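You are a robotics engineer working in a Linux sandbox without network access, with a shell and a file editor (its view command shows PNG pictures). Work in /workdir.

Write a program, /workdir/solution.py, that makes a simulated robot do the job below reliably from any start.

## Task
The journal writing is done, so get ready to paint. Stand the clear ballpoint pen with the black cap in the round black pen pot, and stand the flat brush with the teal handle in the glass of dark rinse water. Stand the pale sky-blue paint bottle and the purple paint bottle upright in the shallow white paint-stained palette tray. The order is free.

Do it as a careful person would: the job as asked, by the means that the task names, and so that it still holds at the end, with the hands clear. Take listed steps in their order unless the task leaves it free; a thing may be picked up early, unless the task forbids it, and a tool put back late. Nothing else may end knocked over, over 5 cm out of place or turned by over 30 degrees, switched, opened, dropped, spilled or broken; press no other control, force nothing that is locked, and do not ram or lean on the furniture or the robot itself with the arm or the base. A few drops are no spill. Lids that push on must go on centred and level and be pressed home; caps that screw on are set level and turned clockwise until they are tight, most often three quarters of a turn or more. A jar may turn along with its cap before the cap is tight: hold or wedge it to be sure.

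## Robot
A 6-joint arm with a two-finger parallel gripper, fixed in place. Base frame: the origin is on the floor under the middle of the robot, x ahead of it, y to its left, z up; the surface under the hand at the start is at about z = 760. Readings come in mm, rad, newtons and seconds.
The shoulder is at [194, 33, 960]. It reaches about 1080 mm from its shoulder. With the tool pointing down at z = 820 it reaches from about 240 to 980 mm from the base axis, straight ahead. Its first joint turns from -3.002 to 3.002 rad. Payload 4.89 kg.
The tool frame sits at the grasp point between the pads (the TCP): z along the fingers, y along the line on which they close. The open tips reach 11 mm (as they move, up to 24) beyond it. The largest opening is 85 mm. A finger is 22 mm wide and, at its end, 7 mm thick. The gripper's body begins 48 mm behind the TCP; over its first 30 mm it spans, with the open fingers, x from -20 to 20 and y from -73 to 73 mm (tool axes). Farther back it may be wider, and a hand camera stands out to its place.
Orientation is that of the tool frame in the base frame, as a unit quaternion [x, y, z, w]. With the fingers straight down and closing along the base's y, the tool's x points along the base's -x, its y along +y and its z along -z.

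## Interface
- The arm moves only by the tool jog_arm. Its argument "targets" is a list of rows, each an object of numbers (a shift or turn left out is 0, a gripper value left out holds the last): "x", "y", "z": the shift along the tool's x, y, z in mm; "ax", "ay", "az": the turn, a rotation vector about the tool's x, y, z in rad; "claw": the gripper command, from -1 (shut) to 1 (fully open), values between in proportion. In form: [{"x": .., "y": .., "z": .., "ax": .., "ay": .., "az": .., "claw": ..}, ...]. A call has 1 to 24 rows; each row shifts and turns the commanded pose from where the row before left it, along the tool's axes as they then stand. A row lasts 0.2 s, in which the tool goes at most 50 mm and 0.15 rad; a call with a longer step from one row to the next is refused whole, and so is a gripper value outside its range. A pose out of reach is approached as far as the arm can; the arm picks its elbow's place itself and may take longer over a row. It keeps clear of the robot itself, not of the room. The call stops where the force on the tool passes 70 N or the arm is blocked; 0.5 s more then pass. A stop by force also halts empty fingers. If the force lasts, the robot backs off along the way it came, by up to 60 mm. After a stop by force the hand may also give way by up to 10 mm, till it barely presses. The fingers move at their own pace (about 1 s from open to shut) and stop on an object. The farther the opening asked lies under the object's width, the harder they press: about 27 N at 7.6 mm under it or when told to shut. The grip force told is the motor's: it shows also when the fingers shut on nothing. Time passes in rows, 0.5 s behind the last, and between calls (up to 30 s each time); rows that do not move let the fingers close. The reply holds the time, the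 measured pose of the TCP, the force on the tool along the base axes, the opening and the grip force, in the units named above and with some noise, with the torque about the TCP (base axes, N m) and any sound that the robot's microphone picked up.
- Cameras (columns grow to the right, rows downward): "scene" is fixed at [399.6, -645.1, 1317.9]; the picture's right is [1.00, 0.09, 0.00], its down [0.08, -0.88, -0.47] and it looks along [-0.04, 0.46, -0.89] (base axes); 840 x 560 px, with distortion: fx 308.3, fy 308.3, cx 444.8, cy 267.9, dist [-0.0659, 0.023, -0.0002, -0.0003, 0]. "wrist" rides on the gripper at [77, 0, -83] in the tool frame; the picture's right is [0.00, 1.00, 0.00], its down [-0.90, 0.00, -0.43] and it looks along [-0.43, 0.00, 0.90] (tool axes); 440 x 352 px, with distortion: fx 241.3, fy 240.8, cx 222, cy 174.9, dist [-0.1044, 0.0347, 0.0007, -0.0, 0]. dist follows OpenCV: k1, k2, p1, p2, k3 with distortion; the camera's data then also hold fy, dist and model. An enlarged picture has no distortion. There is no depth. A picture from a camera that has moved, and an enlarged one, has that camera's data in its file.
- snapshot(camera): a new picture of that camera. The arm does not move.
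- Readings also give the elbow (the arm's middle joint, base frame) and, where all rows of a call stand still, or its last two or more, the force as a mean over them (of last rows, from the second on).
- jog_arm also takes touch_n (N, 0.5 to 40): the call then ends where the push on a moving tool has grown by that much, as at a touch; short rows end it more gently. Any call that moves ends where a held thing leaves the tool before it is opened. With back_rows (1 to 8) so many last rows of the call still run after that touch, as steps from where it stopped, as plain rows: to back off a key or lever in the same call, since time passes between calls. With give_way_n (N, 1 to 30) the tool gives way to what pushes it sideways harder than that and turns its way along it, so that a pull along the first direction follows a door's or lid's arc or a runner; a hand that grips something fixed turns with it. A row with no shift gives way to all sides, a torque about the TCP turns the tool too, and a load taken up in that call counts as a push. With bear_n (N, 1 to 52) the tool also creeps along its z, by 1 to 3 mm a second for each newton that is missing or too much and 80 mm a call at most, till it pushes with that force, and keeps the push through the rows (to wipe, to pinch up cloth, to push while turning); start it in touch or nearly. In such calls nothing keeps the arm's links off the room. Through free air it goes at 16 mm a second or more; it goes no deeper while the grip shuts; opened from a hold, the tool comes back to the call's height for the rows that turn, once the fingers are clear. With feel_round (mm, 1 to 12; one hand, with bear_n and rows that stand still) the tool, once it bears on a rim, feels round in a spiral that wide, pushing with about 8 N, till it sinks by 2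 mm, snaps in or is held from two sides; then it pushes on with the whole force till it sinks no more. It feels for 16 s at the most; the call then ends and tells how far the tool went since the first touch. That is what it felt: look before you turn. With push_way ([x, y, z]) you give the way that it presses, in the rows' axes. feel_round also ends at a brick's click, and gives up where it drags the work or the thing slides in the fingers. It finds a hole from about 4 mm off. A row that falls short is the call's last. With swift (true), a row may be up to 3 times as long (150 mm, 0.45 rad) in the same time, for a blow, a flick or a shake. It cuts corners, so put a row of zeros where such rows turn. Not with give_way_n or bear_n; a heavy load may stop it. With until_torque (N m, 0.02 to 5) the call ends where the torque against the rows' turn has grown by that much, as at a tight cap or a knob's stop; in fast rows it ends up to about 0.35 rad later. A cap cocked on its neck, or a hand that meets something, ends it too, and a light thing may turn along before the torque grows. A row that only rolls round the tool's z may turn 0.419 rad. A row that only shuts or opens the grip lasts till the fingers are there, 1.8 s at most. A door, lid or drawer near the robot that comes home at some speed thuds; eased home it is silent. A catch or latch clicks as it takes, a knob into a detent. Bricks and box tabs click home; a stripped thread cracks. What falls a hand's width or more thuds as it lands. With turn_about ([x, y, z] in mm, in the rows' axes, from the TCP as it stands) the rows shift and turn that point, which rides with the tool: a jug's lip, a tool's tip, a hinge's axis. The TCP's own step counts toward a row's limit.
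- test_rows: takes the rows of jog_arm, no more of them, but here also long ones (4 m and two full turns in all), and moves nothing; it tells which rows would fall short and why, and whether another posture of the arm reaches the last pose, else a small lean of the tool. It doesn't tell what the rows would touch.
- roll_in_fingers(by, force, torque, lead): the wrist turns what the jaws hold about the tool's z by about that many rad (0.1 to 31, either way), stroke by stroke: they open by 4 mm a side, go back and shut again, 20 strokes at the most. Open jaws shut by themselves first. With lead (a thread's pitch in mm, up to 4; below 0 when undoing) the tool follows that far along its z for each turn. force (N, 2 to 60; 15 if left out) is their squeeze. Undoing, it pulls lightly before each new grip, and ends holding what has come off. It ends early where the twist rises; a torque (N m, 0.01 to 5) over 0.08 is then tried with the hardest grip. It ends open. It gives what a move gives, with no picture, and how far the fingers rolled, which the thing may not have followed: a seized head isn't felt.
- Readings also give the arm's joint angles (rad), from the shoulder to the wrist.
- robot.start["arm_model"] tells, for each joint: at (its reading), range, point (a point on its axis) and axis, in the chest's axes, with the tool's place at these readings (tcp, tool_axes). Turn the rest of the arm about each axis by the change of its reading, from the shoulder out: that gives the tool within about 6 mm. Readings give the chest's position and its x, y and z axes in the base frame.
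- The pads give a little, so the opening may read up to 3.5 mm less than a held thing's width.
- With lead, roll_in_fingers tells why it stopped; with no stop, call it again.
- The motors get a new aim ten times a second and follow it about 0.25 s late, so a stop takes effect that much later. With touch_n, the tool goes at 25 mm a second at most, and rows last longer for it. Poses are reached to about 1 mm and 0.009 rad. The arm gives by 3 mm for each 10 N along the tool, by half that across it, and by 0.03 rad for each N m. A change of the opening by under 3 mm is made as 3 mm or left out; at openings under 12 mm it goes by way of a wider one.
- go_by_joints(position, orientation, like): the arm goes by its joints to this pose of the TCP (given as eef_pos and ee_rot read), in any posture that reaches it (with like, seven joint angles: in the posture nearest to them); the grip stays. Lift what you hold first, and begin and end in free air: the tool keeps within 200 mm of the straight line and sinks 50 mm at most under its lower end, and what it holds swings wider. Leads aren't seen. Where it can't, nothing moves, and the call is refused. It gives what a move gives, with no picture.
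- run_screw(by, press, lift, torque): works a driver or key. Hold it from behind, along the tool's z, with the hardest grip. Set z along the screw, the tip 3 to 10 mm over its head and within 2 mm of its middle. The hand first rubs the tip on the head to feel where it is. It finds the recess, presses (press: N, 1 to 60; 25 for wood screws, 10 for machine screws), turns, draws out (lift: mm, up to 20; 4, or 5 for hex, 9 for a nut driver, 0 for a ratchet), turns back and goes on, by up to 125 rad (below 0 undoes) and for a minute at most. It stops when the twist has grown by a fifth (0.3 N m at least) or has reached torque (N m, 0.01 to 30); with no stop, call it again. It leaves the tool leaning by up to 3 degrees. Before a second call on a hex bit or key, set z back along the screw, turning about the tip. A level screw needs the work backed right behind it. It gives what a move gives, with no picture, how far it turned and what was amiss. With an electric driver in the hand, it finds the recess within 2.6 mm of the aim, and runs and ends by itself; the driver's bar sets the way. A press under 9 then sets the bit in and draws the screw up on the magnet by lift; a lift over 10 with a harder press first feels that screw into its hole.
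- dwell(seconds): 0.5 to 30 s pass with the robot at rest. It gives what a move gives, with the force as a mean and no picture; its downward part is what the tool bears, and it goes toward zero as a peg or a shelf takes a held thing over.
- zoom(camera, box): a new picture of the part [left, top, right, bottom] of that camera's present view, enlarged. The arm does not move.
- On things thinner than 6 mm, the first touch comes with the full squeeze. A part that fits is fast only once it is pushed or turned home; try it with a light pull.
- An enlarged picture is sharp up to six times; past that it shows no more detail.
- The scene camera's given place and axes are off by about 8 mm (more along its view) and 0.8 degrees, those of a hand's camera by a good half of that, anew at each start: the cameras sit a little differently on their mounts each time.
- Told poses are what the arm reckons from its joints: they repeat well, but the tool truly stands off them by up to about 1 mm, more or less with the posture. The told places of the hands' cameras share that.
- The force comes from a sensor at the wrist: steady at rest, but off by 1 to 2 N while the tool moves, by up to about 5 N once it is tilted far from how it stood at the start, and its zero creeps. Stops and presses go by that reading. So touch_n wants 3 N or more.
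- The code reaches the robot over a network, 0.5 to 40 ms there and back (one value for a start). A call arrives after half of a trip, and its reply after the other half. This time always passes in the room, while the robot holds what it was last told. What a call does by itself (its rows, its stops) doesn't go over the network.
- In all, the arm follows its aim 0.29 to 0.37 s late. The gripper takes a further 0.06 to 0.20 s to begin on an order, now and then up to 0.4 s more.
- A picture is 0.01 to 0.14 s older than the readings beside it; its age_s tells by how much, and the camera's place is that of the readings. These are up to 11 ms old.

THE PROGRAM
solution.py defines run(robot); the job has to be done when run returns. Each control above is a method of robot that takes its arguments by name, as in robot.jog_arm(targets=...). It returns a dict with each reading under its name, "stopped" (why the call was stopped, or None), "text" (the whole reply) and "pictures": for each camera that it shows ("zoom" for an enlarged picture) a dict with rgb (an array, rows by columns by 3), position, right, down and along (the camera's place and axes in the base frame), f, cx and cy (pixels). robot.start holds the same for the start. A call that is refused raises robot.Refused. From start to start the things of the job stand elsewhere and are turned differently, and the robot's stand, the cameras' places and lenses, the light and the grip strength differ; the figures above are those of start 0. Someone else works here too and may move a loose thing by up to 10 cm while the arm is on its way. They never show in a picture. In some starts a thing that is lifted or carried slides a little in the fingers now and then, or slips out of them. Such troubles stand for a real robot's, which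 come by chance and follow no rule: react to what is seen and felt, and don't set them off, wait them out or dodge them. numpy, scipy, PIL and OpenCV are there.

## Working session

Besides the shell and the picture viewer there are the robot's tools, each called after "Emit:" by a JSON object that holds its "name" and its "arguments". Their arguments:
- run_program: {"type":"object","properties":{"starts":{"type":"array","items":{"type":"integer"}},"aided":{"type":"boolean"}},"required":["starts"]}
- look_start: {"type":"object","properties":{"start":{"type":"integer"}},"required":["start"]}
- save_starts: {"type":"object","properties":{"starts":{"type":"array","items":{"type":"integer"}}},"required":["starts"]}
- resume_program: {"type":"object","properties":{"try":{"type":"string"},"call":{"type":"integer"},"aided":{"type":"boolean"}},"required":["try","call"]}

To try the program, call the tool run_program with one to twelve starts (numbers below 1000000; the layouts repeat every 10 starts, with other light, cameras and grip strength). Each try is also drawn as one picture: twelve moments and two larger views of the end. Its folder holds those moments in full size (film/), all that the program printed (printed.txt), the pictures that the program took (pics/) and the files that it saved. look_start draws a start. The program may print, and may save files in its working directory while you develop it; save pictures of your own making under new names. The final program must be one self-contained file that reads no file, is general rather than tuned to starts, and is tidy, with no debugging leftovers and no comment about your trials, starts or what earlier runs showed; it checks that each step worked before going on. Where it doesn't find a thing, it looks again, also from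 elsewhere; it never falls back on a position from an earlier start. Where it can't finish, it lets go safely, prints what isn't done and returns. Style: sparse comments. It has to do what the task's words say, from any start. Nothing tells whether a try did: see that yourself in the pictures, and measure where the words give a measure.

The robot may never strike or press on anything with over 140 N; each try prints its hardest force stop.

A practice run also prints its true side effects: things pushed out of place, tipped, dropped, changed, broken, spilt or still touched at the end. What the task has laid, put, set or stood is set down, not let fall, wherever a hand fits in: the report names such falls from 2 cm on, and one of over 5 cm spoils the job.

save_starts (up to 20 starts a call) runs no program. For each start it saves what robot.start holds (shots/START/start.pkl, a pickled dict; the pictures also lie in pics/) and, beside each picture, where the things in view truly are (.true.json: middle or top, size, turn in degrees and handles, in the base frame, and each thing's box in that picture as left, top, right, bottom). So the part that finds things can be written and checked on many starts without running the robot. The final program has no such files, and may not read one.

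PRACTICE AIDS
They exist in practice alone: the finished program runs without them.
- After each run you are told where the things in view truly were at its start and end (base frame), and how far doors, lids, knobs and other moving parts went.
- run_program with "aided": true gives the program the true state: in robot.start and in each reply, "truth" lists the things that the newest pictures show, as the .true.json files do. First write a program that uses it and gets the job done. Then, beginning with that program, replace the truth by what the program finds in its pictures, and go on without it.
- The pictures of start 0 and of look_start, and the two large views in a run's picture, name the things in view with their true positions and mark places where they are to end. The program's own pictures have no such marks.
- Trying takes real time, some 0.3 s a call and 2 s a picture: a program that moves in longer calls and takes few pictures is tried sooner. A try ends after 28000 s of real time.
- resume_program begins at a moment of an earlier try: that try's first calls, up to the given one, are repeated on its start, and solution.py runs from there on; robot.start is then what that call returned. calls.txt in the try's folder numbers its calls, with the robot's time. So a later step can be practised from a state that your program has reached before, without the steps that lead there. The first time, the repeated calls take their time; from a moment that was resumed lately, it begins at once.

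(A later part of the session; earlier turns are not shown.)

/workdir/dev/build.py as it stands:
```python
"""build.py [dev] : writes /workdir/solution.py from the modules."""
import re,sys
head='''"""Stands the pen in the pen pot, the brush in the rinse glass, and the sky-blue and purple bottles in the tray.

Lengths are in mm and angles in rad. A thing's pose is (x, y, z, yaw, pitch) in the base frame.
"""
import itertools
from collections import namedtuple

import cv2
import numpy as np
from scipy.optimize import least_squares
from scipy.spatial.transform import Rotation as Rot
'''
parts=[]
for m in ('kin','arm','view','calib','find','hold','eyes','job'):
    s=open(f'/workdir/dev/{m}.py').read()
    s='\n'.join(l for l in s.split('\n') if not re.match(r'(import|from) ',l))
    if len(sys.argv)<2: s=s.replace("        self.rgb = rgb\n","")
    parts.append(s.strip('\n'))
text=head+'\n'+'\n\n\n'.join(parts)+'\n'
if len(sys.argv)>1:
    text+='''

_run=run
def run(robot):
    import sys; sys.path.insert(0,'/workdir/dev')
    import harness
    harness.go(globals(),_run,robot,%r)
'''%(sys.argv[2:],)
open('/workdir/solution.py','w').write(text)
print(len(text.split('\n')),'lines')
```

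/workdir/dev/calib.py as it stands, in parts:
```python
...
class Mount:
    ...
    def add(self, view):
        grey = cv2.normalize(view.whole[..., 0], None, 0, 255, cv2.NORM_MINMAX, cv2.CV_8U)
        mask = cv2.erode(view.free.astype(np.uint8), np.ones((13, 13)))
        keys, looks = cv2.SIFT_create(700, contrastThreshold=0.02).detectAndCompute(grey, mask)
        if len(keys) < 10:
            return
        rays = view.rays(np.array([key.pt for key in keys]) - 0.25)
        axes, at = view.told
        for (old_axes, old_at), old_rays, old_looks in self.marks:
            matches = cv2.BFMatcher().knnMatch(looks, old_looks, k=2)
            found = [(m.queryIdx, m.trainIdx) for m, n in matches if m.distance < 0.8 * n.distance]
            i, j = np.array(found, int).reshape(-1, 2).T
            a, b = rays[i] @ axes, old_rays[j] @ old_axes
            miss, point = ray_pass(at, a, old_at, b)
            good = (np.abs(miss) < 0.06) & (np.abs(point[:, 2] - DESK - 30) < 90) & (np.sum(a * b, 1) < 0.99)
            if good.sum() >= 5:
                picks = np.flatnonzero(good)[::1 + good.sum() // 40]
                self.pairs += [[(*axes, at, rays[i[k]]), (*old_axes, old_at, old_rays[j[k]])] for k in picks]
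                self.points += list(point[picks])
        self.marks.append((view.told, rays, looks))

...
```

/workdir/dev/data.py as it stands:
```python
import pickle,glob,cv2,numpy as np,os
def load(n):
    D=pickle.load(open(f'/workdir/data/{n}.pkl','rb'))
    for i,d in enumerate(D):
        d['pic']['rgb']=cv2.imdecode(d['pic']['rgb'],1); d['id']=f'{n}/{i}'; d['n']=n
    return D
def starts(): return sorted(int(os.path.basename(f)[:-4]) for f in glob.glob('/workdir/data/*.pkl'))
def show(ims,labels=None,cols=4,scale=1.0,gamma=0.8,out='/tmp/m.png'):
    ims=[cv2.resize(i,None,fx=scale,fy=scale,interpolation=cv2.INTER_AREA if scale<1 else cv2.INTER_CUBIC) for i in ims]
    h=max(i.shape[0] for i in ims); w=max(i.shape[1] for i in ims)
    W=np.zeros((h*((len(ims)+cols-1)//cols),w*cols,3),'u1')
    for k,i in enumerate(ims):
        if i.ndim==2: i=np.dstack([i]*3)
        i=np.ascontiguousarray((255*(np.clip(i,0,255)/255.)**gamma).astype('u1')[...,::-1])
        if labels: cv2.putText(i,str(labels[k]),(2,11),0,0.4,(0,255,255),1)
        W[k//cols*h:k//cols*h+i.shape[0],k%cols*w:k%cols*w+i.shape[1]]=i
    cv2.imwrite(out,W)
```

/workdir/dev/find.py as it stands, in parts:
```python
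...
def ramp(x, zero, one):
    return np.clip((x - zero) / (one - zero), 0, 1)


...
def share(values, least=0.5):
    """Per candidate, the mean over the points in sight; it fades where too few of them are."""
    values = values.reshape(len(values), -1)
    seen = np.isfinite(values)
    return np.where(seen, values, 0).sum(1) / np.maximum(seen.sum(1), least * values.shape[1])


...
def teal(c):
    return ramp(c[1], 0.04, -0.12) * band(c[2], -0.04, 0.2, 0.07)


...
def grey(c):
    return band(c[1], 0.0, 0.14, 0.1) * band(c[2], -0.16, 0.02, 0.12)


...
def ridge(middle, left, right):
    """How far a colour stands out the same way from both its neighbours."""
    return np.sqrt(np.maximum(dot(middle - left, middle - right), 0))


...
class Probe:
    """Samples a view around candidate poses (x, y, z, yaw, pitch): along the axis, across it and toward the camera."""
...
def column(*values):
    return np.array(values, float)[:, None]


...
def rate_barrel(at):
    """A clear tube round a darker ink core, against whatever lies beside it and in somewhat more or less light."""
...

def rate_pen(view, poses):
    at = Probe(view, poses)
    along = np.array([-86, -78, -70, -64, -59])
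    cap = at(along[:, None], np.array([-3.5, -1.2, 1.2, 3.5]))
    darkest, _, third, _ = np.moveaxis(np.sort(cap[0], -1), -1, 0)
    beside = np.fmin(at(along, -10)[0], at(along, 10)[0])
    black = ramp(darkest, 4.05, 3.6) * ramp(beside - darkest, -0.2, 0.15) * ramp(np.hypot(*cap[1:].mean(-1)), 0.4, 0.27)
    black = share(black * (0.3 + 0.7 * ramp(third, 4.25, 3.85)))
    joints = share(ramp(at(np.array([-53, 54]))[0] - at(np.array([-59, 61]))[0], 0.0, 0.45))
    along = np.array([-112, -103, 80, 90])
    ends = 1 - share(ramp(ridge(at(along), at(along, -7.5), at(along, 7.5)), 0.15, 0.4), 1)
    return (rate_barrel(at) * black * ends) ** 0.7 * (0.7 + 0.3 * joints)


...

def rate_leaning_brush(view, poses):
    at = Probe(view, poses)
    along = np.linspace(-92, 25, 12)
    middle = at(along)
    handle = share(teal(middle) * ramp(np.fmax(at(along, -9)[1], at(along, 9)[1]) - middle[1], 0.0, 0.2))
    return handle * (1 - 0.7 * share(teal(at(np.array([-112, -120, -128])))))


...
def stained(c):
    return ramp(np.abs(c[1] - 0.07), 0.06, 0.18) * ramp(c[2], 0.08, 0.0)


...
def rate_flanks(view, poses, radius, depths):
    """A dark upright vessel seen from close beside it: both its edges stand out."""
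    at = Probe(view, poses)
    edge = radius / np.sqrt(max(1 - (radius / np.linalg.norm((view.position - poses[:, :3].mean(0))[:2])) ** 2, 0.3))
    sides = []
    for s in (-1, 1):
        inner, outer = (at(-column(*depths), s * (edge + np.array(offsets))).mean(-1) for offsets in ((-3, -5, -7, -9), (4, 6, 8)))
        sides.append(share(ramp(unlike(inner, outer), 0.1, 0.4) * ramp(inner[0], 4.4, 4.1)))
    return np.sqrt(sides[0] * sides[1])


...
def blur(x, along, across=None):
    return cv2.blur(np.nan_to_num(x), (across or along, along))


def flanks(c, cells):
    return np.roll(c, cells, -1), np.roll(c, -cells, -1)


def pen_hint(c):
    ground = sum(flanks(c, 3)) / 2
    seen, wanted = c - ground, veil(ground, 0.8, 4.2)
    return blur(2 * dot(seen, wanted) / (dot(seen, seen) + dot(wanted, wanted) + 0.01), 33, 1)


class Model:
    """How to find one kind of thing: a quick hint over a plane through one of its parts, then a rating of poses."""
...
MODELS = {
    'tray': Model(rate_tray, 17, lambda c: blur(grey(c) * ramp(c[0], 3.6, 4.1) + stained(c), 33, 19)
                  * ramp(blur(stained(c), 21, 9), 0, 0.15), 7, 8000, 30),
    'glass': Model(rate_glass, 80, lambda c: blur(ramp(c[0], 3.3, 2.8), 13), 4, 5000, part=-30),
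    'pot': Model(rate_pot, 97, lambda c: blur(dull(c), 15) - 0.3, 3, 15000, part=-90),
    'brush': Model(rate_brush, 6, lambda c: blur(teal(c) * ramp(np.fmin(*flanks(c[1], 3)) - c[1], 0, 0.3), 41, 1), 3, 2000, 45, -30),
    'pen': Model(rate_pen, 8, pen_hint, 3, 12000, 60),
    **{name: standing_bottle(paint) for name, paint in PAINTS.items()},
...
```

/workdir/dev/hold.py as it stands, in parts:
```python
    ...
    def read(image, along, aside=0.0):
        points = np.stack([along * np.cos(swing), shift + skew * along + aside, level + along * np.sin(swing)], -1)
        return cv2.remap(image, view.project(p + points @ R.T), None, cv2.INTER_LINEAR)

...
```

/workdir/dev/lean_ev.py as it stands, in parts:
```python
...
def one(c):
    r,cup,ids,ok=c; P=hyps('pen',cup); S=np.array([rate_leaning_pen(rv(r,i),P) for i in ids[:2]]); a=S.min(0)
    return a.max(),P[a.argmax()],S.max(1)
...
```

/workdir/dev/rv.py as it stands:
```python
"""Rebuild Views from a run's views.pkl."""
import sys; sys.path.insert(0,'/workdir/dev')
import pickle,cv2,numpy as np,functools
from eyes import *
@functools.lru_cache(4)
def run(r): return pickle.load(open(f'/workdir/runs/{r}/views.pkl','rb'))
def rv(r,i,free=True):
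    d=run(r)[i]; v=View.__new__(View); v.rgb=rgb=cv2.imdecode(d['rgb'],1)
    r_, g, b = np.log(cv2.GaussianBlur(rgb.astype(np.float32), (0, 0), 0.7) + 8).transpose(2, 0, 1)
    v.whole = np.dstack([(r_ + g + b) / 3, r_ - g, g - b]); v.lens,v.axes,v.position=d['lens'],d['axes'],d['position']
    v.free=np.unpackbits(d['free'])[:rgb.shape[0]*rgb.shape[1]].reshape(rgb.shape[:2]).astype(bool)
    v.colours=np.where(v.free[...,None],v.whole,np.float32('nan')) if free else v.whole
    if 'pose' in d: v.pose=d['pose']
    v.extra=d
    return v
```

View /tmp/m.png

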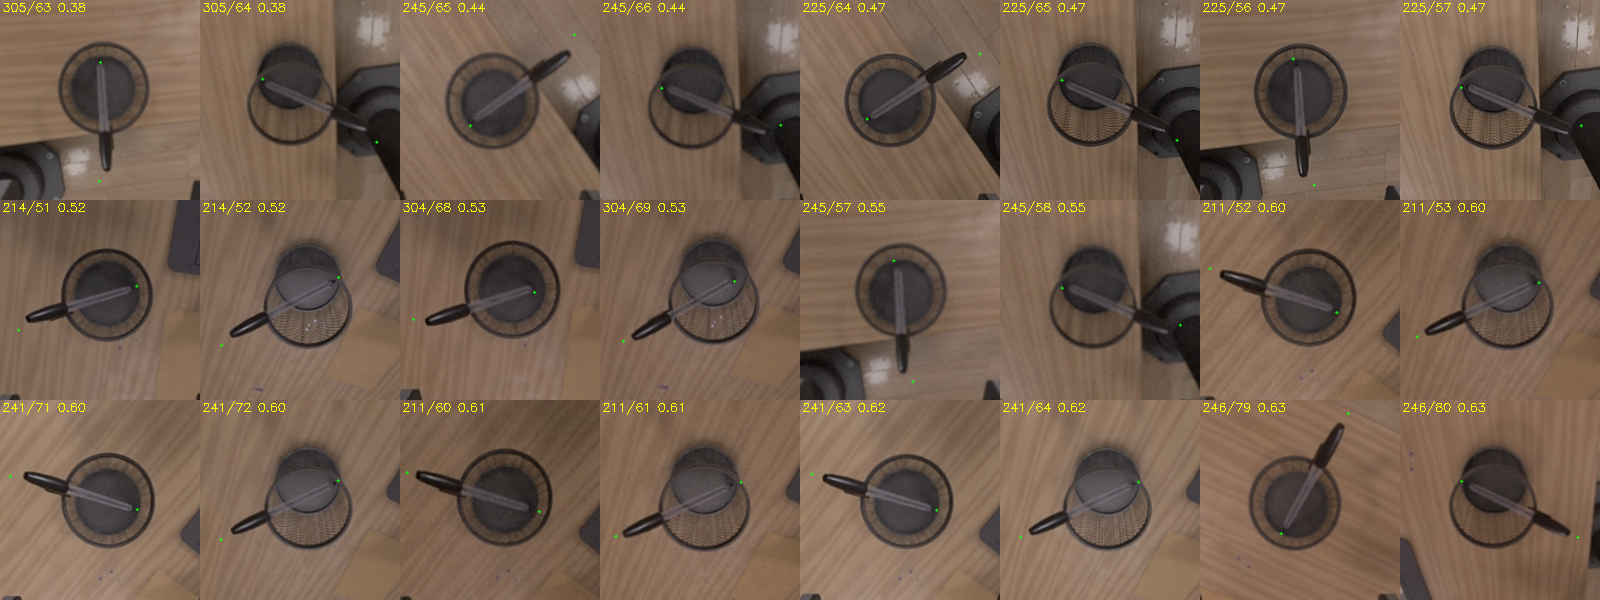

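```bash
cd /workdir/dev; sed -i 's/rate_leaning_pen(rv(r,i),P)/rate_pen(rv(r,i),P)/' lean_ev.py; export OMP_NUM_THREADS=1 OPENBLAS_NUM_THREADS=1; time python lean_ev.py
```

```text
true [0.43 0.53 0.55 0.58 0.63] first [0.6  0.66 0.74] empty [0.03 0.1  0.19]
real	0m20.522s
user	0m35.444s
sys	0m2.716s
```

```bash
cd /workdir/dev; python - <<'E'
s=open('find.py').read()
a=s.index('def rate_pen('); b=s.index('def rate_leaning_brush')
new='''def rate_cap(at):
    """Black across most of its width, even where it gleams."""
    along = np.array([-86, -78, -70, -64, -59])
    cap = at(along[:, None], np.array([-3.5, -1.2, 1.2, 3.5]))
    darkest, _, third, _ = np.moveaxis(np.sort(cap[0], -1), -1, 0)
    beside = np.fmin(at(along, -10)[0], at(along, 10)[0])
    black = ramp(darkest, 4.05, 3.6) * ramp(beside - darkest, -0.2, 0.15) * ramp(np.hypot(*cap[1:].mean(-1)), 0.4, 0.27)
    return share(black * (0.3 + 0.7 * ramp(third, 4.25, 3.85)))


def rate_pen(view, poses):
    at = Probe(view, poses)
    joints = share(ramp(at(np.array([-53, 54]))[0] - at(np.array([-59, 61]))[0], 0.0, 0.45))
    along = np.array([-112, -103, 80, 90])
    ends = 1 - share(ramp(ridge(at(along), at(along, -7.5), at(along, 7.5)), 0.15, 0.4), 1)
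    return (rate_barrel(at) * rate_cap(at) * ends) ** 0.7 * (0.7 + 0.3 * joints)


def rate_leaning_pen(view, poses):
    at = Probe(view, poses)
    return rate_barrel(at) * np.sqrt(rate_cap(at))


'''
s=s[:a]+new+s[b:]
open('find.py','w').write(s)
E
sed -i 's/np.array(\[rate_pen(rv/np.array([rate_leaning_pen(rv/' lean_ev.py; export OMP_NUM_THREADS=1 OPENBLAS_NUM_THREADS=1; time python lean_ev.py
```

```text
true [0.64 0.68 0.69 0.76 0.81] first [0.82 0.87 0.95] empty [0.03 0.12 0.17]
real	0m19.678s
user	0m33.602s
sys	0m2.658s
```

View /tmp/m.png

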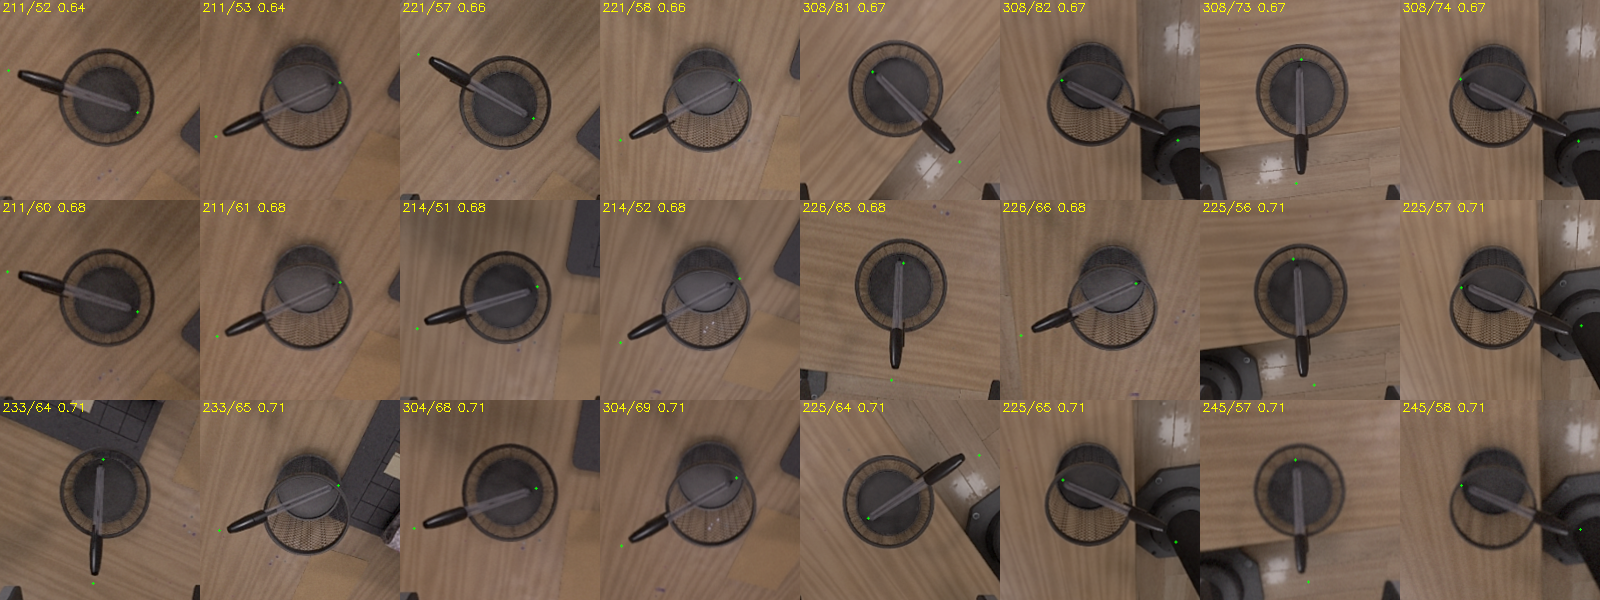

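```bash
cd /workdir/dev; python - <<'E'
import re
for f in ('find.py','hold.py'):
    s=open(f).read(); s=re.sub(r'\bdot\(','overlap(',s)
    s=s.replace('''def overlap(a, b):
''','''def overlap(a, b):
    """The product of two colour differences, hue weighing more than brightness."""
''')
    s=s.replace('''    return share(ramp((2 * overlap(seen, wanted).mean(-1) + 0.004) / (size.mean(-1) + 0.006), 0.3, 0.92), 0.7)
''','''    match = (2 * overlap(seen, wanted).mean(-1) + 0.004) / (size.mean(-1) + 0.006)
    return share(ramp(match, 0.3, 0.92), 0.7)
''')
    s=s.replace('''        inner, outer = (at(-column(*depths), s * (edge + np.array(offsets))).mean(-1) for offsets in ((-3, -5, -7, -9), (4, 6, 8)))
''','''        inner, outer = (at(-column(*depths), s * (edge + np.array(by))).mean(-1) for by in ((-3, -5, -7, -9), (4, 6, 8)))
''')
    s=s.replace('''    'brush': Model(rate_brush, 6, lambda c: blur(teal(c) * ramp(np.fmin(*flanks(c[1], 3)) - c[1], 0, 0.3), 41, 1), 3, 2000, 45, -30),
''','''    'brush': Model(rate_brush, 6, brush_hint, 3, 2000, 45, -30),
''').replace('''    'tray': Model(rate_tray, 17, lambda c: blur(grey(c) * ramp(c[0], 3.6, 4.1) + stained(c), 33, 19)
                  * ramp(blur(stained(c), 21, 9), 0, 0.15), 7, 8000, 30),
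''','''    'tray': Model(rate_tray, 17, tray_hint, 7, 8000, 30),
''').replace('''def pen_hint(c):''','''def tray_hint(c):
    return blur(grey(c) * ramp(c[0], 3.6, 4.1) + stained(c), 33, 19) * ramp(blur(stained(c), 21, 9), 0, 0.15)


def brush_hint(c):
    return blur(teal(c) * ramp(np.fmin(*flanks(c[1], 3)) - c[1], 0, 0.3), 41, 1)


def pen_hint(c):''')
    open(f,'w').write(s)
s=open('calib.py').read()
s=s.replace("        grey = cv2.normalize(","        image = cv2.normalize(").replace("detectAndCompute(grey, mask)","detectAndCompute(image, mask)")
open('calib.py','w').write(s)
E
python build.py; awk 'length>128' ../solution.py; cp ../solution.py ../solution_v3.py; cd ..; python -c "
import ast;ast.parse(open('solution.py').read())"
```

```text
1257 lines
            plane = np.r_[middle[:2], self.height] + span[:, None, None] * heading(yaw) + span[:, None] * heading(yaw + TURN / 4)
```

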